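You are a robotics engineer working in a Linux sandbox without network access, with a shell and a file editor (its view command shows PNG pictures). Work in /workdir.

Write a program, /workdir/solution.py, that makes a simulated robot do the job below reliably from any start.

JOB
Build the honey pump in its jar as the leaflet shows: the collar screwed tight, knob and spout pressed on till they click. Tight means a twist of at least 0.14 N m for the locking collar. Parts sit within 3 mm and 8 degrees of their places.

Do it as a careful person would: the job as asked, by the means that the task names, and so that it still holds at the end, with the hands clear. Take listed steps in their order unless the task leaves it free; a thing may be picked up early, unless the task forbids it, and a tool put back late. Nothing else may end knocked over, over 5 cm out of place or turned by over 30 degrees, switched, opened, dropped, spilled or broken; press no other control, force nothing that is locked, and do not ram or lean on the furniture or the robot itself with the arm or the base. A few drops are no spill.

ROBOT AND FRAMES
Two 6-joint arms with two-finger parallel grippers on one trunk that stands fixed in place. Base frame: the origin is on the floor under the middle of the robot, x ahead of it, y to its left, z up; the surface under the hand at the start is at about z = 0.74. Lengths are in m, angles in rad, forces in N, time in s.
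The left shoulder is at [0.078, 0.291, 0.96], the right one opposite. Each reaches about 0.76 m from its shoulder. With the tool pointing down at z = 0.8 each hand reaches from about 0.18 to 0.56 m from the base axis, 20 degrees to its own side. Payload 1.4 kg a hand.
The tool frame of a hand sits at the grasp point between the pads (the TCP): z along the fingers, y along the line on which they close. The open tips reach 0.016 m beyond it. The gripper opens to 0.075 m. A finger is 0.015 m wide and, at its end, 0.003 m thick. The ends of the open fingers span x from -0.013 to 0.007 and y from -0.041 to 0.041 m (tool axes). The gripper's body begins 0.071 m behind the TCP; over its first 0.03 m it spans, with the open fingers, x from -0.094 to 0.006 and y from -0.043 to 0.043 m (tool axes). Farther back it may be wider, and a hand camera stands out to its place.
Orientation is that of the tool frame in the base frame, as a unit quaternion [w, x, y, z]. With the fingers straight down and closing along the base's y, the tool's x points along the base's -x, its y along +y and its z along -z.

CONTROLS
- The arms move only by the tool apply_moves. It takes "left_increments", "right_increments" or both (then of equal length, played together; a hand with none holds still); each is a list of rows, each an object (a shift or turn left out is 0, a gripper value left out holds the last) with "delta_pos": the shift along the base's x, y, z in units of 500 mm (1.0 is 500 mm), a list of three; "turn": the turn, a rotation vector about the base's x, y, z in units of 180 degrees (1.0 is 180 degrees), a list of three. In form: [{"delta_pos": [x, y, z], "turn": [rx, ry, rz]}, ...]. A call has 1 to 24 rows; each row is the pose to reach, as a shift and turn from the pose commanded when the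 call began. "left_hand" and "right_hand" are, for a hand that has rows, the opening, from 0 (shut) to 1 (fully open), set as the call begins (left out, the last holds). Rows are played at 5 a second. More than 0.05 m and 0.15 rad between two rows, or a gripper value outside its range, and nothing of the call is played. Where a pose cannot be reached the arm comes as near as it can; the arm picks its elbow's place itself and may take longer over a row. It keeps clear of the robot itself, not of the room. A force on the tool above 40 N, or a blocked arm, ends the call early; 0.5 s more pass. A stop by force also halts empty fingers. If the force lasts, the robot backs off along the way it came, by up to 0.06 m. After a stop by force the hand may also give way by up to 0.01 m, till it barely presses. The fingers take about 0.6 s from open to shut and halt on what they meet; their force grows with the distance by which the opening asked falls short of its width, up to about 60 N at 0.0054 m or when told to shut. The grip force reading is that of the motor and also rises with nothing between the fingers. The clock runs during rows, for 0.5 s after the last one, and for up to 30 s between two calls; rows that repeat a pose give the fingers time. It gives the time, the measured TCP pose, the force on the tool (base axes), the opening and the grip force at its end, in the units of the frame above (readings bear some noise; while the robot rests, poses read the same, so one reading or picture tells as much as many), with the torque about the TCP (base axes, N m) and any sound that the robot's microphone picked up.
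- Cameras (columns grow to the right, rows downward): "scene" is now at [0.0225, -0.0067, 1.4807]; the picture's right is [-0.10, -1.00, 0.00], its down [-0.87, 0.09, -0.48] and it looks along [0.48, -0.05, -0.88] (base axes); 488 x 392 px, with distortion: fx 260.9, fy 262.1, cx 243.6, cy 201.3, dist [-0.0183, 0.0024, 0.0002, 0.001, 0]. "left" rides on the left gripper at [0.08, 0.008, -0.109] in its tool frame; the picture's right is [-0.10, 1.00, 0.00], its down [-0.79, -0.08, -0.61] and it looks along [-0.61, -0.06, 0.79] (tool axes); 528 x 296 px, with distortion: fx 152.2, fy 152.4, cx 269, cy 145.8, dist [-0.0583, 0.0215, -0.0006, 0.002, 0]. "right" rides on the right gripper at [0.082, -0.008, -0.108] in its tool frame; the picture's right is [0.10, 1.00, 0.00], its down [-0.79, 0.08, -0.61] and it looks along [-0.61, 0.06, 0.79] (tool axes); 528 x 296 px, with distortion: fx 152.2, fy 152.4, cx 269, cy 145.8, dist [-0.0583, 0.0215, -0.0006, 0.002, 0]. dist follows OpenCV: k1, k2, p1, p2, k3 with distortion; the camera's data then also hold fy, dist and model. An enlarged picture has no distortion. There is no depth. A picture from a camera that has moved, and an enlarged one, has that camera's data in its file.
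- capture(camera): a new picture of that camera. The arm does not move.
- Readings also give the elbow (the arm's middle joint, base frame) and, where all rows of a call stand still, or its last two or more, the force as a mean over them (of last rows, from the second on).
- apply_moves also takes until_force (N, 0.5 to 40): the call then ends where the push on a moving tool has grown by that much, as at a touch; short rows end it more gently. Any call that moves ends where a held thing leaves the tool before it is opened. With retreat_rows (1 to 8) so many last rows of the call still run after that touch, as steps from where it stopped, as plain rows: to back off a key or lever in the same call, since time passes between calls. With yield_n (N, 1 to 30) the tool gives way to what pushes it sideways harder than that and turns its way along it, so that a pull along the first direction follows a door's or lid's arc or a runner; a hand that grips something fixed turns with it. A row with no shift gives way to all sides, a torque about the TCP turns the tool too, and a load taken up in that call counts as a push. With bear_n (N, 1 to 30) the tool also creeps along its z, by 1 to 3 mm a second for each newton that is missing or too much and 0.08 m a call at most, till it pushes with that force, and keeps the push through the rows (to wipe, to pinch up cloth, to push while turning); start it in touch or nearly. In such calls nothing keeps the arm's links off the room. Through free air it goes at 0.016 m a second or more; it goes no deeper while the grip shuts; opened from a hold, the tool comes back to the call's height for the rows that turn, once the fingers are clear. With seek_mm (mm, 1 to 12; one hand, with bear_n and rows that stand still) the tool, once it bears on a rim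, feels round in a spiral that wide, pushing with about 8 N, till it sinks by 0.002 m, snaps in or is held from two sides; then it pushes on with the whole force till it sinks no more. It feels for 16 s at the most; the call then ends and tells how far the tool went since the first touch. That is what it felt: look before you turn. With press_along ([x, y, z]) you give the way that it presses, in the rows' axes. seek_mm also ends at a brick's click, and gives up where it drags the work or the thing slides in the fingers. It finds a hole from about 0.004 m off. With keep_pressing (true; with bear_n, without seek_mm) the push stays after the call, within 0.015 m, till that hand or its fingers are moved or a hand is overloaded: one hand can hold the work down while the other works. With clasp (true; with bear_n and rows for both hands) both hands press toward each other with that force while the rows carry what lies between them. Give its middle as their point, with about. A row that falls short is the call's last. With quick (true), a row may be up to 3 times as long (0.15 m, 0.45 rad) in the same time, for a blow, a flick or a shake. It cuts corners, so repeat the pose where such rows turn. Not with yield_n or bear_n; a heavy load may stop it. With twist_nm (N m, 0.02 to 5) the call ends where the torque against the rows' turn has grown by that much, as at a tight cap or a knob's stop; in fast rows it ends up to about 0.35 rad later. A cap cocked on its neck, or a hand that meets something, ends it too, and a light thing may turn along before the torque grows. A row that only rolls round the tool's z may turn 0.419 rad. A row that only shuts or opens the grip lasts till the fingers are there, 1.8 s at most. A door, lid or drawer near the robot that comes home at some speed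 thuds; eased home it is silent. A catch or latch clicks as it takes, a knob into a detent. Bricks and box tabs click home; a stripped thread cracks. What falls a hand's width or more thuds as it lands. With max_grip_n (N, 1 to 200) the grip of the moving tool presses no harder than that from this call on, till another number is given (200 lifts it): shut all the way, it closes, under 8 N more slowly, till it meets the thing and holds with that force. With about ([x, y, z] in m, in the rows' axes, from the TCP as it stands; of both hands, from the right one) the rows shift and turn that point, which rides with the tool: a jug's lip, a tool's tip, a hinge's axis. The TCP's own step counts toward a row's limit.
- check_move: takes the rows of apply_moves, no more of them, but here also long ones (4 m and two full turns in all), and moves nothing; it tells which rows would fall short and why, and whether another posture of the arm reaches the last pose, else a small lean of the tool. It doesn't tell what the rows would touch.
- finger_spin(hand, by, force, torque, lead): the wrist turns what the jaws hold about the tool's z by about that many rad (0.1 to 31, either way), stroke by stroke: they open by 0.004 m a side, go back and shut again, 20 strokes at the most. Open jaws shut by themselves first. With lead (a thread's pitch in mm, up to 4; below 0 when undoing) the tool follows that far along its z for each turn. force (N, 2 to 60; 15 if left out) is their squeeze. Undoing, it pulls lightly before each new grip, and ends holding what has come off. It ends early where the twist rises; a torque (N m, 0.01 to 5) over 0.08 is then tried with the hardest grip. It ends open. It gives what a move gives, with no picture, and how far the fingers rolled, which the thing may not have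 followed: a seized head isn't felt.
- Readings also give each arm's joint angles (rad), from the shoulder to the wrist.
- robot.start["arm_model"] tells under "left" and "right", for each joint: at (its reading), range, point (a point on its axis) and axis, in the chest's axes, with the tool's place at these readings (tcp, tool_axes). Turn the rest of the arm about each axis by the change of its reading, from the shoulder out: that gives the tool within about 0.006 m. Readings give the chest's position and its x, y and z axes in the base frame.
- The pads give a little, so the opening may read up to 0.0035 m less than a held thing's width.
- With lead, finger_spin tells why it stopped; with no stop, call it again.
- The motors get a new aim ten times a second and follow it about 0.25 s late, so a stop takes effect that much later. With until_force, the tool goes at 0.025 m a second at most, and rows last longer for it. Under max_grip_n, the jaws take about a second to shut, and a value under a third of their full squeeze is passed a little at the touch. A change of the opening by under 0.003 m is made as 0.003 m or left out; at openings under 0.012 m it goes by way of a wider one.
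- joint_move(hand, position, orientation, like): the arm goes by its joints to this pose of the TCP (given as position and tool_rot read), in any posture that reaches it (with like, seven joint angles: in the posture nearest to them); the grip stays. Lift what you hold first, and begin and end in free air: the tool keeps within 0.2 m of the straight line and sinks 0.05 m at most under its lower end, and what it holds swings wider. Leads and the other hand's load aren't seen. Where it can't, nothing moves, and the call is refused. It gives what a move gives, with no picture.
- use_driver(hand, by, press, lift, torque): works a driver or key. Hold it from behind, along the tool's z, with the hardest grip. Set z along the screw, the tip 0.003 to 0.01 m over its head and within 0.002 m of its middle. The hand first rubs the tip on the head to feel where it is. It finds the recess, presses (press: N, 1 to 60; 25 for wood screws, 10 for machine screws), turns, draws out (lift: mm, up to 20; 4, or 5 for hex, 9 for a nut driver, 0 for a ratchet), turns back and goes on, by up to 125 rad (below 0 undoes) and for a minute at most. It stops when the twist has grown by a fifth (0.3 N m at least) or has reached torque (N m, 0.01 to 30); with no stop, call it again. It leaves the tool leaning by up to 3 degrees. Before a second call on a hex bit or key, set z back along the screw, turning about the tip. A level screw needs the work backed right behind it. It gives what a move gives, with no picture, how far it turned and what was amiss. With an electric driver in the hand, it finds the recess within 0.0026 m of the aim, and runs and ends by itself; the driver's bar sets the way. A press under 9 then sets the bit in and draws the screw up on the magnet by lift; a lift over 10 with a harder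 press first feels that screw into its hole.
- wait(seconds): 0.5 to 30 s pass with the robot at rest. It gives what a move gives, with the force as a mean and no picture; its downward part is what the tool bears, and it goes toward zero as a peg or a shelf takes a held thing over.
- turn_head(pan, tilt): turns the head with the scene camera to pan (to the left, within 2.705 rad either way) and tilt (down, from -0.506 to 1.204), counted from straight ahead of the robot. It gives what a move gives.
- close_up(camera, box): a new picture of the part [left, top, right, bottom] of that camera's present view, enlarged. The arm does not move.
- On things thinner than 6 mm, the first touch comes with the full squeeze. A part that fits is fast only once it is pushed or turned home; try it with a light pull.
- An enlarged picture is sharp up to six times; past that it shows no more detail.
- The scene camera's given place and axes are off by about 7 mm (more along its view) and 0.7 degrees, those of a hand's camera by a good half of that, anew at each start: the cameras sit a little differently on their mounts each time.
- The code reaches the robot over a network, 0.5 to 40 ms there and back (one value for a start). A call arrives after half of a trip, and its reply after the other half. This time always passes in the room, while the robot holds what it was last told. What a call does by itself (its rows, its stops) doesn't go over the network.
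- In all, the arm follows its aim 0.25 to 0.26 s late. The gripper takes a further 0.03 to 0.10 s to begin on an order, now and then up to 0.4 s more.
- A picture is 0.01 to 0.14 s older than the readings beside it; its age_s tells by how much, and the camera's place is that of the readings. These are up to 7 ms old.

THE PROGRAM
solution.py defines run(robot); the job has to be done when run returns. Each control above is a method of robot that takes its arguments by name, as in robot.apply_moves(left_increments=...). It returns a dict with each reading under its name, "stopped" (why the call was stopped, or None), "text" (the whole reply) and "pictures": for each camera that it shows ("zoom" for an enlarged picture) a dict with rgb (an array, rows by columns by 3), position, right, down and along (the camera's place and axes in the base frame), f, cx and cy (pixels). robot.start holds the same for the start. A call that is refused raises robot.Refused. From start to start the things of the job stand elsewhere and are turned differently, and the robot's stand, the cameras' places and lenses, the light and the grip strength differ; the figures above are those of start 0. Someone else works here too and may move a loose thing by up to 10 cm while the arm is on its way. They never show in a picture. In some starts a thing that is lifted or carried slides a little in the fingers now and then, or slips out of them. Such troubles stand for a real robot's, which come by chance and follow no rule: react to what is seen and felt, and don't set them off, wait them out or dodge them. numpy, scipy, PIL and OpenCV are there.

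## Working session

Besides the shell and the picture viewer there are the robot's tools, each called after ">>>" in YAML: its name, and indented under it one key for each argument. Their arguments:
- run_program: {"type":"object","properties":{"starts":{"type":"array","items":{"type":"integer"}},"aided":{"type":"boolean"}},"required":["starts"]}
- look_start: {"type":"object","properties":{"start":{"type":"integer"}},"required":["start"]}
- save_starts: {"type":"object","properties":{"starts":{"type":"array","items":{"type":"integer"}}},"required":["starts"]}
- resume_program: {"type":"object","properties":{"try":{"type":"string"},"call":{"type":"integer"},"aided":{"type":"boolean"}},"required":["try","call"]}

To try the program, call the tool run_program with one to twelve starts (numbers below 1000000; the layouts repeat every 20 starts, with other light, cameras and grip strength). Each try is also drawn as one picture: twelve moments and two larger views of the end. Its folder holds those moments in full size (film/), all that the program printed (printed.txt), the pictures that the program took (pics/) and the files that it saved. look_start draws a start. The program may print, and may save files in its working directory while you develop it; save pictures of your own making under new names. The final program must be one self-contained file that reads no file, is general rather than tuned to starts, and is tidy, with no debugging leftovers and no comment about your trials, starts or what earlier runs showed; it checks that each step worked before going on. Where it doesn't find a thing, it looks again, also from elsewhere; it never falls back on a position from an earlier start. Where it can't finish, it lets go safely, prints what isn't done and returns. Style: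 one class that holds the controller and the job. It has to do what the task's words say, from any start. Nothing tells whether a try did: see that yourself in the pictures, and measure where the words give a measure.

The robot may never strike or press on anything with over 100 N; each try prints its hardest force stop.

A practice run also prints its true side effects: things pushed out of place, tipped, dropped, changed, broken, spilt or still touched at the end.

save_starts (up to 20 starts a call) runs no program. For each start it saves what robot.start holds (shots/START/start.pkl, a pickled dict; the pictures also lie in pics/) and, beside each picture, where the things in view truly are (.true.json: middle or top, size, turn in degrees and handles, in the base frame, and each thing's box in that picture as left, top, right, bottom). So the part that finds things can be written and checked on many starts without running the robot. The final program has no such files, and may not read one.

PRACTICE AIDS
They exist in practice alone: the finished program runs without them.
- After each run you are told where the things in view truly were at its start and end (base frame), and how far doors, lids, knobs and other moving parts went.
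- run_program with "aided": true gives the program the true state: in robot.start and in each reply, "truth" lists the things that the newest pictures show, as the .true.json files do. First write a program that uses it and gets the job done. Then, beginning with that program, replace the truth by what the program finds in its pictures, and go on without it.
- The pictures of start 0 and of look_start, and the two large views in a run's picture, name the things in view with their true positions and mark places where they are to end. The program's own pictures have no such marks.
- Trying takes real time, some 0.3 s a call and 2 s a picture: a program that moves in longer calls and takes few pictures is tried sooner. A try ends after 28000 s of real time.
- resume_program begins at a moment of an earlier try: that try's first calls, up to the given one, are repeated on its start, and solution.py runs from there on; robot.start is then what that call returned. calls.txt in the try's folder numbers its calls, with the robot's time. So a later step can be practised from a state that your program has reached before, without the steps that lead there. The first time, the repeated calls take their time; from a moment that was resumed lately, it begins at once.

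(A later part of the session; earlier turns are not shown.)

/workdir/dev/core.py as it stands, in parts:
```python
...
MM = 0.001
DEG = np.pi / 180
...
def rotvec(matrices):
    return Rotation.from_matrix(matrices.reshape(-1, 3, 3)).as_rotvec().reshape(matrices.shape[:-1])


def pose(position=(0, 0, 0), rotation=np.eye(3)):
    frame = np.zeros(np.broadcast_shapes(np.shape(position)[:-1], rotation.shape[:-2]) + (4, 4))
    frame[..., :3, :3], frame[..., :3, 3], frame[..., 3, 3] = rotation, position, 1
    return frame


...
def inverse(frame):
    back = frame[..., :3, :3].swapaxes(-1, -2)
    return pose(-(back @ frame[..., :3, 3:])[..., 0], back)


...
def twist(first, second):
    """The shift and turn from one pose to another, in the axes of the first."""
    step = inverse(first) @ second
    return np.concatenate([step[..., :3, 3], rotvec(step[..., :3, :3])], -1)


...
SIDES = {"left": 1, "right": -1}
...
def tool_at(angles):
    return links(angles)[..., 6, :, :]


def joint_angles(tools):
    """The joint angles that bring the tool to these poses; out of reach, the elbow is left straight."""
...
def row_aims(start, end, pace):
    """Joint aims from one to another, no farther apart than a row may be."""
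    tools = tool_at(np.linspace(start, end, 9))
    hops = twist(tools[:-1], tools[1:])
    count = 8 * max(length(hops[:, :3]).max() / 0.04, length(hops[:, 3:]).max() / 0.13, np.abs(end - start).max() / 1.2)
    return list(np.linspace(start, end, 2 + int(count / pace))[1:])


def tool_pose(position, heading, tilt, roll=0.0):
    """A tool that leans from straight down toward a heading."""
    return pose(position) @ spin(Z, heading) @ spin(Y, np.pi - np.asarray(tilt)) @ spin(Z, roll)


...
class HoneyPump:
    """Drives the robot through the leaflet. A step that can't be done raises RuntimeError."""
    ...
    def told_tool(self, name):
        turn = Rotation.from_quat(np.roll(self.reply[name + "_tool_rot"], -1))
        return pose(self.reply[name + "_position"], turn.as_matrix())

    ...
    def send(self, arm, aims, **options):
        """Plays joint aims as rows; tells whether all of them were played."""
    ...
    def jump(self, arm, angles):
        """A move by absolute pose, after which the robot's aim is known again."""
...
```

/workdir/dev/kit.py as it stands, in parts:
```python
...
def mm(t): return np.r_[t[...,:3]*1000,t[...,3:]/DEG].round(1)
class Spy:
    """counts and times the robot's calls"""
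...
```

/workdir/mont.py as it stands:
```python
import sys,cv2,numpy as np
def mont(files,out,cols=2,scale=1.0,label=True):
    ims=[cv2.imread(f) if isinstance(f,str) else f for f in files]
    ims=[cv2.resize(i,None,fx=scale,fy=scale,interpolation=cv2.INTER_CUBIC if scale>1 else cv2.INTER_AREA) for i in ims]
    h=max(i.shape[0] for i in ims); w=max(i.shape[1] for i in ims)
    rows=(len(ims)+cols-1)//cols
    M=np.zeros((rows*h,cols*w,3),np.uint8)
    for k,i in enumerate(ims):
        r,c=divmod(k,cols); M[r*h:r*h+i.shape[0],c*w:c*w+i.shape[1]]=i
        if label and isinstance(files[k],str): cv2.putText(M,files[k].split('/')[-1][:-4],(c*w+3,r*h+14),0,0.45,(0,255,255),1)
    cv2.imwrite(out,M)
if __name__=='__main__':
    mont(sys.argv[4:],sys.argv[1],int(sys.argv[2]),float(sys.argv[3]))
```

View /workdir/runs/014_start2/views.png

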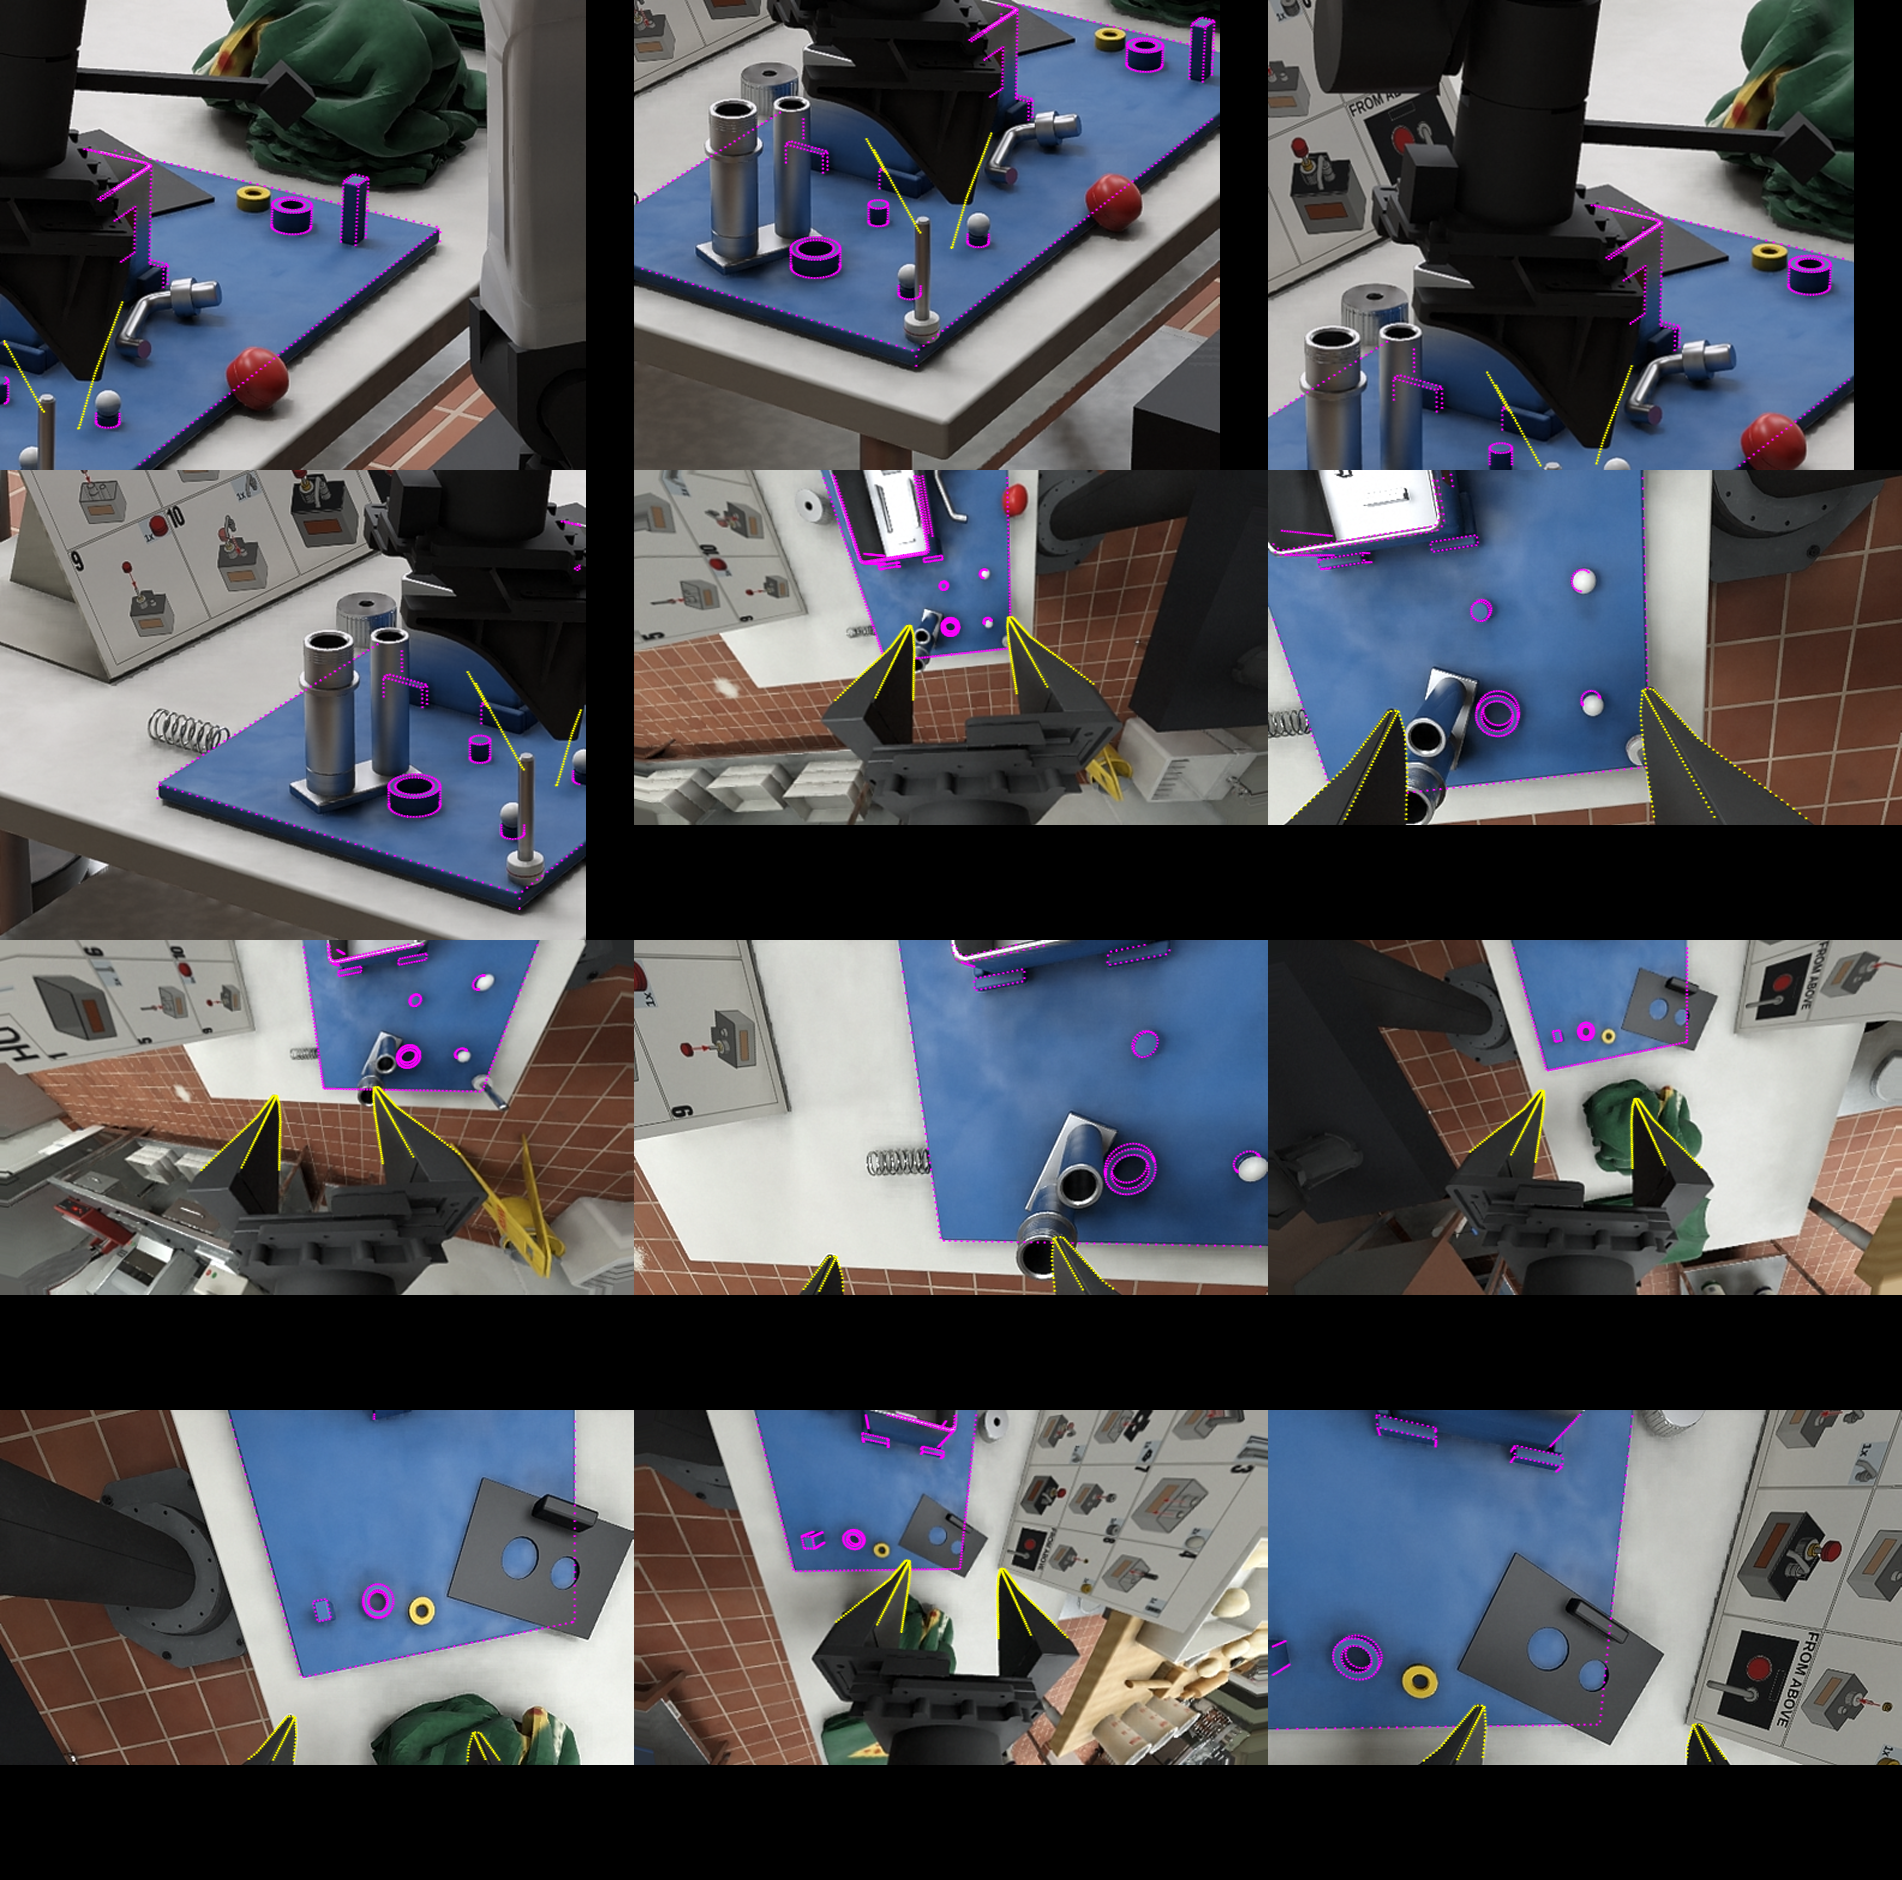

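```bash
cd /workdir && cat > /tmp/d2.py <<'E'
import sys; sys.path.insert(0,'/workdir/dev')
from kit import *
np.set_printoptions(precision=1,suppress=True,linewidth=200,formatter={'float':lambda x:'%6.1f'%x})
for run in '014_start3',:
    D=pickle.load(open(f'/workdir/runs/{run}/survey.pkl','rb'))
    T=[t for t in pickle.load(open(f'/workdir/runs/{run}/tape.pkl','rb'))[1:] if t[0]=='apply_moves']
    prev=None; pj=None
    for (name,a,aims,b,ok),t in list(zip(D['log'],T))[:26]:
        j=np.array(t[2][name+'_joint angles']); s=SIDES[name]; j=np.array([-s*j[0],j[1],j[3],j[4],s*(j[5]-np.pi/2),-s*j[6]])
        print(name[0],len(aims),'daim',(aims[-1]-(prev if prev is not None else a))*1e3,'moved',(j-(pj if pj is not None else j))*1e3,'lag',(aims[-1]-j)*1e3,'ik-j',(b-j)*1e3); prev=aims[-1]; pj=j
    print(b*100)
    print(T[5][2]['text'])
E
python3 /tmp/d2.py
```

```text
l 13 daim [-1181.3  317.0 -164.0   79.9 -246.4 -1165.3] moved [   0.0    0.0    0.0    0.0    0.0    0.0] lag [  -0.2   12.9  -13.4   11.4   -8.2   -5.7] ik-j [   0.7    0.8    0.6    1.1    1.7   -0.9]
l 7 daim [ 113.4  303.2 -494.7  -49.2   62.4 -609.4] moved [ 110.0  305.0 -504.0  -42.0   48.0 -609.0] lag [   3.2   11.0   -4.1    4.2    6.2   -6.2] ik-j [   0.1    0.1   -0.8    2.0    0.9    0.4]
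l 2 daim [   0.2  -32.2   68.0  -57.9   -0.1    0.1] moved [   0.0    2.0   56.0  -42.0    0.0    0.0] lag [   3.4  -23.1    7.9  -11.7    6.1   -6.1] ik-j [   1.3   -1.4    1.2   -0.0    0.4    0.1]
l 2 daim [  -6.8   -9.7  -17.9   -2.6    0.3    0.5] moved [  -3.0  -18.0  -11.0  -12.0    1.0   -7.0] lag [  -0.4  -14.9    0.9   -2.3    5.4    1.4] ik-j [   0.5    0.6    0.3    1.1   -0.0    1.1]
l 2 daim [  -4.5   33.8   18.0   20.7   -0.3   12.1] moved [  -2.0    4.0   23.0    9.0   -1.0    5.0] lag [  -2.9   14.9   -4.1    9.4    6.1    8.5] ik-j [  -0.0   -1.5    1.2   -1.7   -0.5    0.8]
l 2 daim [   0.6    4.3  -18.0    2.2    1.2    5.7] moved [   0.0    5.0  -12.0    7.0    0.0   11.0] lag [  -2.3   14.2  -10.0    4.6    7.3    3.2] ik-j [   0.4    1.4   -1.9    1.0   -0.1   -1.0]
l 2 daim [   7.2  -28.3   18.0  -20.1    0.8  -13.8] moved [   4.0    0.0    9.0  -11.0    1.0   -4.0] lag [   0.8  -14.1   -1.0   -4.6    7.1   -6.5] ik-j [  -0.6   -0.2   -0.2    0.2   -0.5    0.1]
l 2 daim [   3.5   -1.9  -18.0   18.0    0.2   -3.5] moved [   1.0   -3.0  -11.0    9.0    0.0   -8.0] lag [   3.4  -13.1   -8.0    4.5    7.3   -2.0] ik-j [   1.1   -1.3    2.0   -1.0   -0.5   -1.1]
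l 2 daim [  -6.8   25.9   -1.0  -18.0    0.2   11.5] moved [  -3.0    1.0   -2.0   -3.0   -1.0    5.0] lag [  -0.4   11.9   -7.0  -10.5    8.5    4.6] ik-j [   0.5    2.8   -3.9    2.2    0.8    0.1]
l 2 daim [  -3.5    8.2  -12.7   23.7   -0.2    4.8] moved [  -2.0    6.0   -8.0    7.0    0.0    3.0] lag [  -1.9   14.1  -11.7    6.2    8.3    6.4] ik-j [   0.9   -1.0    0.7   -2.3   -1.0    1.2]
l 2 daim [   0.5    3.1   -3.4   -0.5    1.6  -12.0] moved [   0.0    1.0   -2.0   -2.0    0.0   -1.0] lag [  -1.4   16.1  -13.2    7.7    9.9   -4.6] ik-j [   1.0   -0.5    1.1   -0.4   -0.8   -0.5]
l 2 daim [   0.5    1.6   -1.8   -0.4    1.4   -2.6] moved [   0.0    0.0    0.0    0.0    1.0   -6.0] lag [  -0.9   17.7  -15.0    7.3   10.3   -1.3] ik-j [   0.8    0.4   -0.9    0.2   -1.4    0.9]
l 2 daim [   0.5    0.7    0.1  -17.1    1.0   10.7] moved [   2.0    7.0  -12.0   -4.0    0.0    7.0] lag [  -2.4   11.4   -2.9   -5.8   11.3    2.4] ik-j [   0.1   -1.1    3.8   -3.1   -1.1    0.0]
l 2 daim [   7.0  -29.3   23.1   18.0    0.7    0.4] moved [   3.0    0.0   14.0    9.0    0.0    0.0] lag [   1.6  -17.9    6.3    3.2   12.0    2.8] ik-j [   0.7    1.1   -0.6   -0.0   -0.8    1.6]
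l 2 daim [   0.4   -7.0  -18.0  -18.0    0.4   -8.4] moved [   0.0   -5.0   -7.0   -5.0    7.0   -3.0] lag [   1.9  -20.0   -4.7   -9.8    5.3   -2.6] ik-j [   0.1   -0.9   -0.2   -0.6   -0.6    1.4]
l 2 daim [   0.2   -0.0   18.0   -0.2  -19.5   -3.2] moved [   0.0   -9.0   15.0   -5.0   -3.0   -2.0] lag [   2.2  -11.0   -1.7   -5.0  -11.2   -3.8] ik-j [  -0.1   -0.2    3.1   -2.1    0.3    0.5]
l 2 daim [ -10.2   33.2  -21.5   18.4   -4.5   -5.3] moved [  -5.0   13.0  -19.0   10.0   -9.0   -3.0] lag [  -3.1    9.3   -4.2    3.4   -6.7   -6.1] ik-j [  -0.4   -3.8    5.7   -4.2   -0.7   -1.0]
l 2 daim [  -3.8    1.0   -0.9  -18.0   18.3   12.0] moved [  -3.0    1.0   -2.0  -12.0    4.0    3.0] lag [  -3.8    9.3   -3.0   -2.6    7.6    2.9] ik-j [  -0.3   -1.0    3.5   -2.2    0.7   -1.8]
l 2 daim [   0.3  -25.0   18.9   18.0    0.1    2.2] moved [   0.0    0.0   14.0   16.0    0.0    0.0] lag [  -3.6  -15.7    1.8   -0.5    7.7    5.1] ik-j [  -0.7    1.3   -2.8    2.1   -1.8    0.4]
l 2 daim [   0.6   -5.0  -18.0  -18.0    2.6    0.5] moved [   1.0   -3.0  -15.0   -7.0    0.0    2.0] lag [  -4.0  -17.8   -1.2  -11.5   10.3    3.6] ik-j [  -0.7   -0.3    1.3   -0.9    0.8    0.1]
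l 2 daim [   7.8   -0.5   18.0   -1.7    0.0  -10.7] moved [   0.0   -5.0   19.0   -9.0    0.0   -5.0] lag [   3.8  -13.2   -2.2   -4.2   10.3   -2.1] ik-j [   0.2   -2.3    1.8   -2.0    0.6   -1.0]
l 2 daim [   0.9   29.5  -18.0   19.7    0.2    8.1] moved [   4.0    0.0   -7.0    3.0    0.0    1.0] lag [   0.7   16.3  -13.2   12.5   10.4    5.0] ik-j [  -0.5   -1.7    3.8   -1.8   -0.9   -0.2]
l 1 daim [   0.1    6.0   -7.9    5.3    1.7    0.9] moved [  -2.0    0.0    0.0    0.0    0.0    0.0] lag [   2.9   22.3  -21.1   17.8   12.2    5.9] ik-j [   1.4   -0.9    2.0   -0.9   -0.9   -0.4]
l 2 daim [   4.1  -37.4   42.3  -31.8    1.6    2.7] moved [   2.0    3.0   12.0   -1.0    7.0    0.0] lag [   4.9  -18.2    9.2  -13.0    6.7    8.6] ik-j [  -0.2   -0.3    1.0   -0.7    0.6    0.5]
l 2 daim [   1.6   -5.8  -18.0   -3.3  -19.8    2.7] moved [   3.0   -3.0   -9.0   -7.0   -7.0    9.0] lag [   3.5  -21.0    0.2   -9.3   -6.1    2.2] ik-j [   0.5   -1.7    1.5   -1.6    0.0   -0.1]
l 2 daim [  -8.9   -1.5   18.0   21.3   13.5  -12.6] moved [  -3.0   -2.0    9.0    3.0    3.0   -9.0] lag [  -2.4  -20.5    9.2    9.0    4.4   -1.3] ik-j [  -1.0   -2.4    3.4   -1.8    1.2   -1.5]
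[ -26.8   67.7   96.1  136.1  -18.6 -175.9]
time_s: 13.7
left_position: [0.4954, 0.1035, 0.9832]
left_tool_rot: [-0.045, -0.665, 0.738, -0.106]
left_wrist_force: [-1.2, 0.8, -1.3]
left_ft_torque: [0.0, -0.03, 0.04]
left_width: 0.075
left_grasp_force: 0.0
left_joint angles: [0.269, 0.677, 0.0, 0.96, 1.372, 1.381, 1.747]
left_elbow: [0.2391, 0.2509, 1.1661]
right_position: [0.2503, -0.5018, 1.0264]
right_tool_rot: [0.065, 0.391, 0.918, -0.033]
right_wrist_force: [0.9, 0.1, -0.6]
right_ft_torque: [-0.05, -0.03, -0.03]
right_width: 0.075
right_grasp_force: 0.0
right_joint angles: [-0.808, 0.07, 0.0, 1.553, 1.374, 1.581, -0.003]
right_elbow: [0.087, -0.328, 1.2232]
left joints allow a turn about the tool's z of: [0.524, -0.175]
chest position: [-0.0001, 0.0001, 0.9599]
chest axes: [[1.0, 0.0, 0.0], [0.0, 1.0, 0.0], [0.0, 0.0, 1.0]]
head pan, tilt: [-0.311, 1.07]
```

```bash
cd /workdir && cp solution.py dev/survey_run.py && cat > solution.py <<'E'
import sys; sys.path.insert(0,'/workdir/dev')
from kit import *
def run(robot):
    spy=Spy(robot); J=HoneyPump(spy); log=[]
    for a in J.arms: J.jump(a,a.rest)
    arm=J.arms[0]
    q0=joint_angles(inverse(arm.shoulder)@tool_pose((0.47,0.0,0.95),-0.6,45*DEG,0.2)); print(q0)
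    J.jump(arm,q0)
    def rec(tag):
        j=np.array(J.reply['left_joint angles']); j=np.array([-j[0],j[1],j[3],j[4],(j[5]-np.pi/2),-j[6]])
        log.append((tag,arm.aim.copy(),j,arm.angles.copy(),J.reply['left_wrist_force']))
    for k in range(6):
        e=np.eye(6)[k]
        J.send(arm,[q0+0.05*e]*2); rec(k)
        d=[1.5,4,3,3,2,2][k]*1e-3
        for s in list(range(1,16))+list(range(14,-1,-1)):
            J.send(arm,[q0+(0.05-s*d)*e]); rec(k)
        J.send(arm,[q0]*2)
    for rep in range(4):
        goal=q0+np.random.RandomState(rep).randn(6)*.02
        J.send(arm,[goal]*2); rec('pre')
        amp=np.array([4,15,11,9,8,6])*1e-3*(1,1,-1,1,1,1)
        J.send(arm,[goal+amp*a*(-1)**k for k,a in enumerate(np.linspace(1.7,.6,12)) for _ in range(2)]); J.send(arm,[goal]); rec('shake')
    pickle.dump(log,open('log.pkl','wb'))
E
```

```text
(no output)
```

>>> run_program:
  starts: [3]

```text
start 3: the program ran to its end; ended at 175 s after 207 calls; force stops 0; side effects: none; picture: runs/015_start3/film.png
truly, at the start (base frame, m): pump body middle [0.421, 0.097, 0.81], turned -10.0 degrees; valve ball middle [0.29, 0.12, 0.768], turned -90.0 degrees; valve ball middle [0.29, 0.03, 0.768], turned -90.0 degrees; pump spring middle [0.538, 0.128, 0.767], turned -32.0 degrees; pump plunger middle [0.451, 0.179, 0.796], turned -64.0 degrees; jar lid middle [0.492, -0.3, 0.768], turned 6.0 degrees; portion ring middle [0.336, -0.082, 0.759], turned -25.0 degrees; locking collar middle [0.228, -0.26, 0.761], turned -5.0 degrees; pump knob middle [0.367, -0.341, 0.766], turned 110.0 degrees; pump spout middle [0.238, -0.356, 0.752], turned -119.0 degrees; honey jar middle [0.415, -0.085, 0.799], turned -90.0 degrees; pump board middle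 [0.385, -0.085, 0.77], turned -90.0 degrees; green staff t-shirt middle [0.4, -0.505, 0.784], its own corners (two of the hem, then the upper outer ends) [[0.304, -0.523, 0.742], [0.415, -0.489, 0.741], [0.306, -0.603, 0.749], [0.324, -0.443, 0.741]], the middle of its top edge [0.506, -0.535, 0.746], 12% lying open
truly, at the end (base frame, m): pump body middle [0.421, 0.097, 0.81], turned -10.0 degrees; valve ball middle [0.29, 0.12, 0.768], turned -90.0 degrees; valve ball middle [0.29, 0.03, 0.768], turned -90.0 degrees; pump spring middle [0.538, 0.128, 0.767], turned -32.0 degrees; pump plunger middle [0.451, 0.179, 0.796], turned -64.0 degrees; jar lid middle [0.492, -0.3, 0.768], turned 6.0 degrees; portion ring middle [0.336, -0.082, 0.759], turned -25.0 degrees; locking collar middle [0.228, -0.26, 0.761], turned -5.0 degrees; pump knob middle [0.367, -0.341, 0.766], turned 110.0 degrees; pump spout middle [0.238, -0.356, 0.752], turned -119.0 degrees; honey jar middle [0.415, -0.085, 0.799], turned -90.0 degrees; pump board middle [0.385, -0.085, 0.77], turned -90.0 degrees; green staff t-shirt middle [0.4, -0.505, 0.784], its own corners (two of the hem, then the upper outer ends) [[0.304, -0.523, 0.742], [0.415, -0.489, 0.741], [0.306, -0.603, 0.749], [0.324, -0.443, 0.741]], the middle of its top edge [0.506, -0.535, 0.746], 12% lying open; pump leaflet middle [0.72, -0.209, 0.873], turned -80.0 degrees
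[-0.659   0.3987  1.6233  0.3351  0.0417  0.1583]
```

```bash
cd /workdir && cat > /tmp/d3.py <<'E'
import sys; sys.path.insert(0,'/workdir/dev')
from kit import *
np.set_printoptions(precision=1,suppress=True,linewidth=250,formatter={'float':lambda x:'%3.0f'%x})
L=pickle.load(open('runs/015_start3/log.pkl','rb'))
for k in range(6):
    R=[l for l in L if l[0]==k]
    aim=np.array([l[1] for l in R]); j=np.array([l[2] for l in R])
    print('J',k+1,'aim',(aim[:,k]-aim[0,k])*1e3); print('    pos',(j[:,k]-aim[0,k])*1e3); print('    others range',np.ptp(j,axis=0)*1e3)
for l in L:
    if isinstance(l[0],str): print(l[0],(l[1]-l[2])*1e3,mm(twist(tool_at(l[3]),tool_at(l[1]))).tolist(),l[4])
E
python3 /tmp/d3.py
```

```text
J 1 aim [  0  -2  -3  -5  -6  -8  -9 -11 -12 -14 -15 -17 -18 -20 -21 -23 -21 -20 -18 -17 -15 -14 -12 -11  -9  -8  -6  -5  -3  -2   0]
    pos [ -2  -2  -2  -4  -5  -5  -7  -7  -7  -7  -7  -9 -11 -14 -14 -16 -16 -16 -14 -12 -14 -12 -12 -11 -11  -7  -7  -7  -4  -2  -2]
    others range [ 14   4   2   0   4   7]
J 2 aim [  0  -4  -8 -12 -16 -20 -24 -28 -32 -36 -40 -44 -48 -52 -56 -60 -56 -52 -48 -44 -40 -36 -32 -28 -24 -20 -16 -12  -8  -4   0]
    pos [-14 -14 -14 -14 -14 -14 -14 -14 -16 -16 -18 -25 -25 -27 -39 -39 -39 -39 -39 -39 -39 -39 -37 -37 -37 -34 -30 -25 -21 -16 -14]
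    others range [  2  25   8   9   4   2]
J 3 aim [  0  -3  -6  -9 -12 -15 -18 -21 -24 -27 -30 -33 -36 -39 -42 -45 -42 -39 -36 -33 -30 -27 -24 -21 -18 -15 -12  -9  -6  -3   0]
    pos [ -1  -3  -3  -4  -4  -4  -6 -10 -11 -18 -18 -22 -27 -29 -32 -34 -32 -32 -32 -32 -32 -32 -25 -25 -18 -18 -18 -10 -10  -8   1]
    others range [  4   5  35   6   4   2]
J 4 aim [  0  -3  -6  -9 -12 -15 -18 -21 -24 -27 -30 -33 -36 -39 -42 -45 -42 -39 -36 -33 -30 -27 -24 -21 -18 -15 -12  -9  -6  -3   0]
    pos [-10 -10  -8 -10  -8 -10 -10 -20 -20 -20 -22 -34 -32 -34 -34 -34 -34 -34 -34 -32 -32 -32 -25 -25 -27 -24 -24 -24 -10 -10  -5]
    others range [  4   3   9  29   4   2]
J 5 aim [  0  -2  -4  -6  -8 -10 -12 -14 -16 -18 -20 -22 -24 -26 -28 -30 -28 -26 -24 -22 -20 -18 -16 -14 -12 -10  -8  -6  -4  -2   0]
    pos [ -6  -6  -7  -7  -7  -7  -7  -6  -9  -9  -9  -9 -18 -18 -18 -18 -18 -18 -18 -18 -18 -18 -16 -16 -16 -14 -14 -14 -14  -7  -7]
    others range [  5   1   2   9  12   2]
J 6 aim [  0  -2  -4  -6  -8 -10 -12 -14 -16 -18 -20 -22 -24 -26 -28 -30 -28 -26 -24 -22 -20 -18 -16 -14 -12 -10  -8  -6  -4  -2   0]
    pos [ -9  -9  -9  -7  -7 -11 -11 -11 -11 -11 -11 -14 -16 -16 -21 -23 -23 -23 -23 -23 -23 -21 -21 -18 -18 -18 -14 -14 -14 -13  -6]
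    others range [  5   2   2   0   4  17]
pre [  4   2   4  12   9  -8] [6.3, 2.4, 0.7, -0.6, 1.1, -0.5] [1.6, -0.6, 0.5]
shake [  1  -5  -1   1  -3   1] [-2.0, 0.7, -2.1, 0.1, -0.3, 0.0] [0.6, 0.2, 0.5]
pre [  1 -22  -8 -14 -11  -5] [-14.9, 0.2, -7.7, 0.3, -2.6, -0.4] [0.3, -1.4, 0.0]
shake [ -1  -1  -3   2   3   2] [-1.9, 0.4, -1.1, -0.1, -0.2, 0.1] [0.8, -0.5, -0.2]
pre [ -2   7 -11   7 -13   8] [-1.1, -2.7, 1.2, 0.8, 0.0, 0.5] [-1.0, 1.5, -0.4]
shake [  1  -5  -0  -4  -1   1] [-2.6, 0.8, -1.6, -0.0, -0.5, 0.0] [-1.0, 0.2, 0.2]
pre [  5   6   9 -13   8   4] [3.9, 3.2, 3.3, -0.5, 0.2, 0.1] [-0.3, -0.9, 1.1]
shake [ -0  -1  -3   3   1   3] [-1.3, 0.5, -1.0, -0.1, -0.1, 0.1] [0.5, 0.1, -0.3]
```

```bash
cd /workdir && cat > solution.py <<'E'
import sys; sys.path.insert(0,'/workdir/dev')
from kit import *
def run(robot):
    spy=Spy(robot); J=HoneyPump(spy)
    for a in J.arms: J.jump(a,a.rest)
    arm=J.arms[0]; LAG=np.array([4,15,11,9,8,6])*1e-3
    ik=lambda T: joint_angles(inverse(arm.shoulder)@T)
    def err(T): 
        M=J.told_tool('left'); return np.r_[(M-T)[:3,3]*1e3,rotvec(M[:3,:3]@T[:3,:3].T)/DEG].round(1)
    rs=np.random.RandomState(0)
    for T0 in tool_pose((0.47,0.0,0.97),-0.6,45*DEG,0.2),tool_pose((0.58,0.1,0.97),-0.3,35*DEG,-0.5):
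        J.jump(arm,ik(T0)); print(ik(T0))
        for rep,a0,a1 in (2,1.7,.6),(1,2.5,.8),(1,2.,1.0):
            E=[]
            for n in range(7):
                T=pose(rs.randn(3)*MM*1.5)@T0; goal=ik(T); amp=LAG*(1,1,-1,1,1,1)
                J.send(arm,[goal+amp*a*(-1)**k for k,a in enumerate(np.linspace(a0,a1,22//rep)) for _ in range(rep)]+[goal]); E.append(err(T))
            print('shake',rep,a0,a1,'mean',np.mean(E,0).round(1),'sd',np.std(E,0).round(2))
        for speed in 2,5:
            trim=np.zeros(6); q=ik(T0); way=np.sign(ik(pose(-Z*.01)@T0)-q+1e-9)
            def go(T,depth):
                path=[ik(pose(-Z*z*MM)@T)+way*LAG+trim for z in np.arange(depth,-15.1,-speed)[::-1]]
                J.send(arm,[path[0]-3.5*way*LAG]*2+path); return pose(-Z*depth*MM)@T
            for n in range(4):
                T=go(T0,0); print('run',speed,err(T)); trim+=ik(T)-arm.angles
            for n in range(4): print('  shifted',err(go(pose(rs.randn(3)*MM*1.5)@T0,0)))
            for d in (2,4,6,10,20): print('  depth',d,err(go(T0,d)))
            go(T0,0)
            for d in (2,4,6,10,15,20): 
                T=pose(-Z*d*MM)@T0; J.send(arm,[ik(T)+way*LAG+trim]); print('  stepwise',d,err(T))
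E
```

```text
(no output)
```

>>> run_program:
  starts: [3]

```text
start 3: the program crashed; ended at 115 s after 26 calls; force stops 0; side effects: none; picture: runs/016_start3/film.png
truly, at the start (base frame, m): pump body middle [0.421, 0.097, 0.81], turned -10.0 degrees; valve ball middle [0.29, 0.12, 0.768], turned -90.0 degrees; valve ball middle [0.29, 0.03, 0.768], turned -90.0 degrees; pump spring middle [0.538, 0.128, 0.767], turned -32.0 degrees; pump plunger middle [0.451, 0.179, 0.796], turned -64.0 degrees; jar lid middle [0.492, -0.3, 0.768], turned 6.0 degrees; portion ring middle [0.336, -0.082, 0.759], turned -25.0 degrees; locking collar middle [0.228, -0.26, 0.761], turned -5.0 degrees; pump knob middle [0.367, -0.341, 0.766], turned 110.0 degrees; pump spout middle [0.238, -0.356, 0.752], turned -119.0 degrees; honey jar middle [0.415, -0.085, 0.799], turned -90.0 degrees; pump board middle [0.385, -0.085, 0.77], turned -90.0 degrees; green staff t-shirt middle [0.4, -0.505, 0.784], its own corners (two of the hem, then the upper outer ends) [[0.304, -0.523, 0.742], [0.415, -0.489, 0.741], [0.306, -0.603, 0.749], [0.324, -0.443, 0.741]], the middle of its top edge [0.506, -0.535, 0.746], 12% lying open
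truly, at the end (base frame, m): pump body middle [0.421, 0.097, 0.81], turned -10.0 degrees; valve ball middle [0.29, 0.12, 0.768], turned -90.0 degrees; valve ball middle [0.29, 0.03, 0.768], turned -90.0 degrees; pump spring middle [0.538, 0.128, 0.767], turned -32.0 degrees; pump plunger middle [0.451, 0.179, 0.796], turned -64.0 degrees; jar lid middle [0.492, -0.3, 0.768], turned 6.0 degrees; portion ring middle [0.336, -0.082, 0.759], turned -25.0 degrees; locking collar middle [0.228, -0.26, 0.761], turned -5.0 degrees; pump knob middle [0.367, -0.341, 0.766], turned 110.0 degrees; pump spout middle [0.238, -0.356, 0.752], turned -119.0 degrees; honey jar middle [0.415, -0.085, 0.799], turned -90.0 degrees; pump board middle [0.385, -0.085, 0.77], turned -90.0 degrees; green staff t-shirt middle [0.4, -0.505, 0.784], its own corners (two of the hem, then the upper outer ends) [[0.304, -0.523, 0.742], [0.415, -0.489, 0.741], [0.306, -0.603, 0.749], [0.324, -0.443, 0.741]], the middle of its top edge [0.506, -0.535, 0.746], 12% lying open; pump leaflet middle [0.72, -0.209, 0.873], turned -80.0 degrees
[-0.659   0.3853  1.5616  0.4101  0.0417  0.1583]
shake 2 1.7 0.6 mean [-0.4  0.2 -1.1  0.2  0.1 -0.1] sd [0.34 0.29 0.85 0.05 0.03 0.05]
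shake 1 2.5 0.8 mean [-0.5  0.3 -2.1  0.2  0.3 -0. ] sd [0.38 0.27 0.68 0.07 0.12 0.1 ]
shake 1 2.0 1.0 mean [-0.8  0.3 -2.   0.2  0.3 -0. ] sd [0.4  0.56 0.48 0.1  0.08 0.15]
run 2 [-1.3  0.8 -2.7  0.2  0.5  0. ]
Traceback (most recent call last):
  File "solution.py", line 25, in run
    T=go(T0,0); print('run',speed,err(T)); trim+=ik(T)-arm.angles
  File "solution.py", line 23, in go
    J.send(arm,[path[0]-3.5*way*LAG]*2+path); return pose(-Z*depth*MM)@T
    ~~~~~~^^^^^^^^^^^^^^^^^^^^^^^^^^^^^^^^^^
  File "/workdir/dev/core.py", line 806, in send
    self.take(self.robot.apply_moves(**{arm.name + "_increments": rows}, **options))
              ~~~~~~~~~~~~~~~~~~~~~~^^^^^^^^^^^^^^^^^^^^^^^^^^^^^^^^^^^^^^^^^^^^^^^
  File "/workdir/dev/kit.py", line 23, in call
    t=time.time(); r=f(**kw); s.n+=1; e=s.t.setdefault(name,[0,0]); e[0]+=1; e[1]=round(e[1]+time.time()-t,1)
                     ~^^^^^^
Refused: row 1 steps farther than a row can; nothing moved
```

```bash
cd /workdir && python3 - <<'E'
s=open('solution.py').read()
s=s.replace("J.send(arm,[path[0]-3.5*way*LAG]*2+path)","b=path[0]-3*way*LAG; J.send(arm,row_aims(arm.aim,b,1)+[b]+path)")
s=s.replace("(2,1.7,.6),(1,2.5,.8),(1,2.,1.0)","(1,2.5,.8),")
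open('solution.py','w').write(s)
E
```

```text
(no output)
```

>>> run_program:
  starts: [3]

```text
start 3: the program ran to its end; ended at 232 s after 98 calls; force stops 0; side effects: none; picture: runs/017_start3/film.png
truly, at the start (base frame, m): pump body middle [0.421, 0.097, 0.81], turned -10.0 degrees; valve ball middle [0.29, 0.12, 0.768], turned -90.0 degrees; valve ball middle [0.29, 0.03, 0.768], turned -90.0 degrees; pump spring middle [0.538, 0.128, 0.767], turned -32.0 degrees; pump plunger middle [0.451, 0.179, 0.796], turned -64.0 degrees; jar lid middle [0.492, -0.3, 0.768], turned 6.0 degrees; portion ring middle [0.336, -0.082, 0.759], turned -25.0 degrees; locking collar middle [0.228, -0.26, 0.761], turned -5.0 degrees; pump knob middle [0.367, -0.341, 0.766], turned 110.0 degrees; pump spout middle [0.238, -0.356, 0.752], turned -119.0 degrees; honey jar middle [0.415, -0.085, 0.799], turned -90.0 degrees; pump board middle [0.385, -0.085, 0.77], turned -90.0 degrees; green staff t-shirt middle [0.4, -0.505, 0.784], its own corners (two of the hem, then the upper outer ends) [[0.304, -0.523, 0.742], [0.415, -0.489, 0.741], [0.306, -0.603, 0.749], [0.324, -0.443, 0.741]], the middle of its top edge [0.506, -0.535, 0.746], 12% lying open
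truly, at the end (base frame, m): pump body middle [0.421, 0.097, 0.81], turned -10.0 degrees; valve ball middle [0.29, 0.12, 0.768], turned -90.0 degrees; valve ball middle [0.29, 0.03, 0.768], turned -90.0 degrees; pump spring middle [0.538, 0.128, 0.767], turned -32.0 degrees; pump plunger middle [0.451, 0.179, 0.796], turned -64.0 degrees; jar lid middle [0.492, -0.3, 0.768], turned 6.0 degrees; portion ring middle [0.336, -0.082, 0.759], turned -25.0 degrees; locking collar middle [0.228, -0.26, 0.761], turned -5.0 degrees; pump knob middle [0.367, -0.341, 0.766], turned 110.0 degrees; pump spout middle [0.238, -0.356, 0.752], turned -119.0 degrees; green staff t-shirt middle [0.4, -0.505, 0.784], its own corners (two of the hem, then the upper outer ends) [[0.304, -0.523, 0.742], [0.415, -0.489, 0.741], [0.306, -0.603, 0.749], [0.324, -0.443, 0.741]], the middle of its top edge [0.506, -0.535, 0.746], 12% lying open; honey jar middle [0.415, -0.085, 0.799], turned -90.0 degrees; pump board middle [0.385, -0.085, 0.77], turned -90.0 degrees; pump leaflet middle [0.72, -0.209, 0.873], turned -80.0 degrees
3 -0.5 -0.1 -0.   0.3]
run 5 [-0.1  0.7 -0.2  0.1 -0.1  0. ]
run 5 [ 0.5 -0.5 -0.4  0.4  0.1 -0.1]
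  shifted [-0.   0.1  0.8 -0.4 -0.1 -0.1]
  shifted [-0.2 -0.5  0.1 -0.2 -0.1 -0.1]
  shifted [-0.6 -0.8  0.6 -0.3  0.1 -0.1]
  shifted [-1.2 -0.4 -0.6 -0.4  0.3 -0.1]
  depth 2 [-0.2 -0.8  1.  -0.2 -0.1 -0.1]
  depth 4 [ 0.  -0.6  1.3 -0.4  0.  -0.2]
  depth 6 [-0.7 -0.7  1.3 -0.3 -0.  -0.2]
  depth 10 [-0.2 -1.3  0.5 -0.4 -0.2  0.2]
  depth 20 [-0.5 -0.9  0.8 -0.4 -0.2  0.1]
  stepwise 2 [-0.3 -0.3  1.2 -0.2 -0.1 -0.1]
  stepwise 4 [-0.3 -0.6  0.5 -0.2 -0.1 -0.1]
  stepwise 6 [-0.5 -0.2  0.3 -0.2 -0.1 -0.1]
  stepwise 10 [-0.5 -0.1  1.1 -0.3 -0.2 -0.1]
  stepwise 15 [-0.7 -0.   0.9 -0.2 -0.1 -0.1]
  stepwise 20 [-0.3 -0.2  1.4 -0.2 -0.2 -0.1]
[-0.3331  0.752   0.915   0.864   0.019  -0.5271]
shake 1 2.5 0.8 mean [-0.4  0.  -3.1  0.2  0.3 -0. ] sd [0.16 0.15 1.43 0.14 0.11 0.09]
run 2 [-1.   1.9 -5.2  0.4  0.8  0. ]
run 2 [-0.1 -0.2  2.1 -0.  -0.1 -0.1]
run 2 [ 0.5  0.1 -1.7 -0.1  0.1  0.3]
run 2 [-0.2 -0.8  0.5  0.   0.1 -0. ]
  shifted [-0.2  0.1 -0.8  0.2 -0.1 -0.2]
  shifted [ 0.2 -0.2 -0.2  0.2 -0.1 -0.1]
  shifted [-0.1  0.4 -0.3 -0.  -0.2 -0.1]
  shifted [-0.2  0.3  0.4 -0.  -0.2 -0.1]
  depth 2 [-0.7 -0.5  0.4  0.  -0.1 -0.4]
  depth 4 [-0.4  0.3 -0.7 -0.  -0.2 -0.3]
  depth 6 [ 0.   0.2  0.4  0.   0.1 -0.1]
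  depth 10 [-0.1 -0.1  0.  -0.  -0.2 -0.3]
  depth 20 [-0.3  0.7 -1.2  0.1  0.   0. ]
  stepwise 2 [-0.2  0.  -0.1 -0.  -0.  -0.3]
  stepwise 4 [-0.5  0.3 -0.7  0.1 -0.  -0.1]
  stepwise 6 [-0.9  0.3 -1.2  0.1 -0.  -0.1]
  stepwise 10 [-0.3  0.2 -0.2 -0.  -0.1 -0.1]
  stepwise 15 [-0.8  0.2 -0.6  0.   0.1 -0.1]
  stepwise 20 [-1.1  0.4  0.4  0.   0.1 -0.1]
run 5 [-1.4  0.5 -4.7  0.2  0.9  0. ]
run 5 [ 0.3  0.2 -0.9 -0.   0.1  0.1]
run 5 [ 0.   0.8  1.7  0.2 -0.5 -0.1]
run 5 [-0.6  0.  -1.3 -0.1  0.6  0. ]
  shifted [ 0.6  0.   1.4  0.1 -0.1  0. ]
  shifted [-0.2 -0.5  2.5 -0.1 -0.4 -0. ]
  shifted [ 0.1 -1.1  1.  -0.  -0.4 -0.1]
  shifted [ 0.6  1.3  1.9  0.1 -0.4  0.2]
  depth 2 [ 0.5 -0.3  1.1 -0.1 -0.4 -0. ]
  depth 4 [ 0.1  0.   0.6  0.1 -0.5 -0.1]
  depth 6 [ 0.4 -0.1 -0.1  0.2 -0.5 -0. ]
  depth 10 [ 0.2  0.3  1.8  0.1 -0.5 -0.2]
  depth 20 [ 0.6  0.2  0.3  0.1 -0.4  0.2]
  stepwise 2 [ 0.4  0.3  0.8  0.1 -0.4  0.2]
  stepwise 4 [ 1.2  0.1  2.   0.  -0.7  0.2]
  stepwise 6 [ 1.1  0.   0.4  0.1 -0.4  0.2]
  stepwise 10 [ 0.6  0.3  0.6  0.1 -0.4  0.3]
  stepwise 15 [ 1.4  0.   2.6 -0.  -0.7  0.3]
  stepwise 20 [ 0.3  0.5  1.4  0.1 -0.4  0.3]
```

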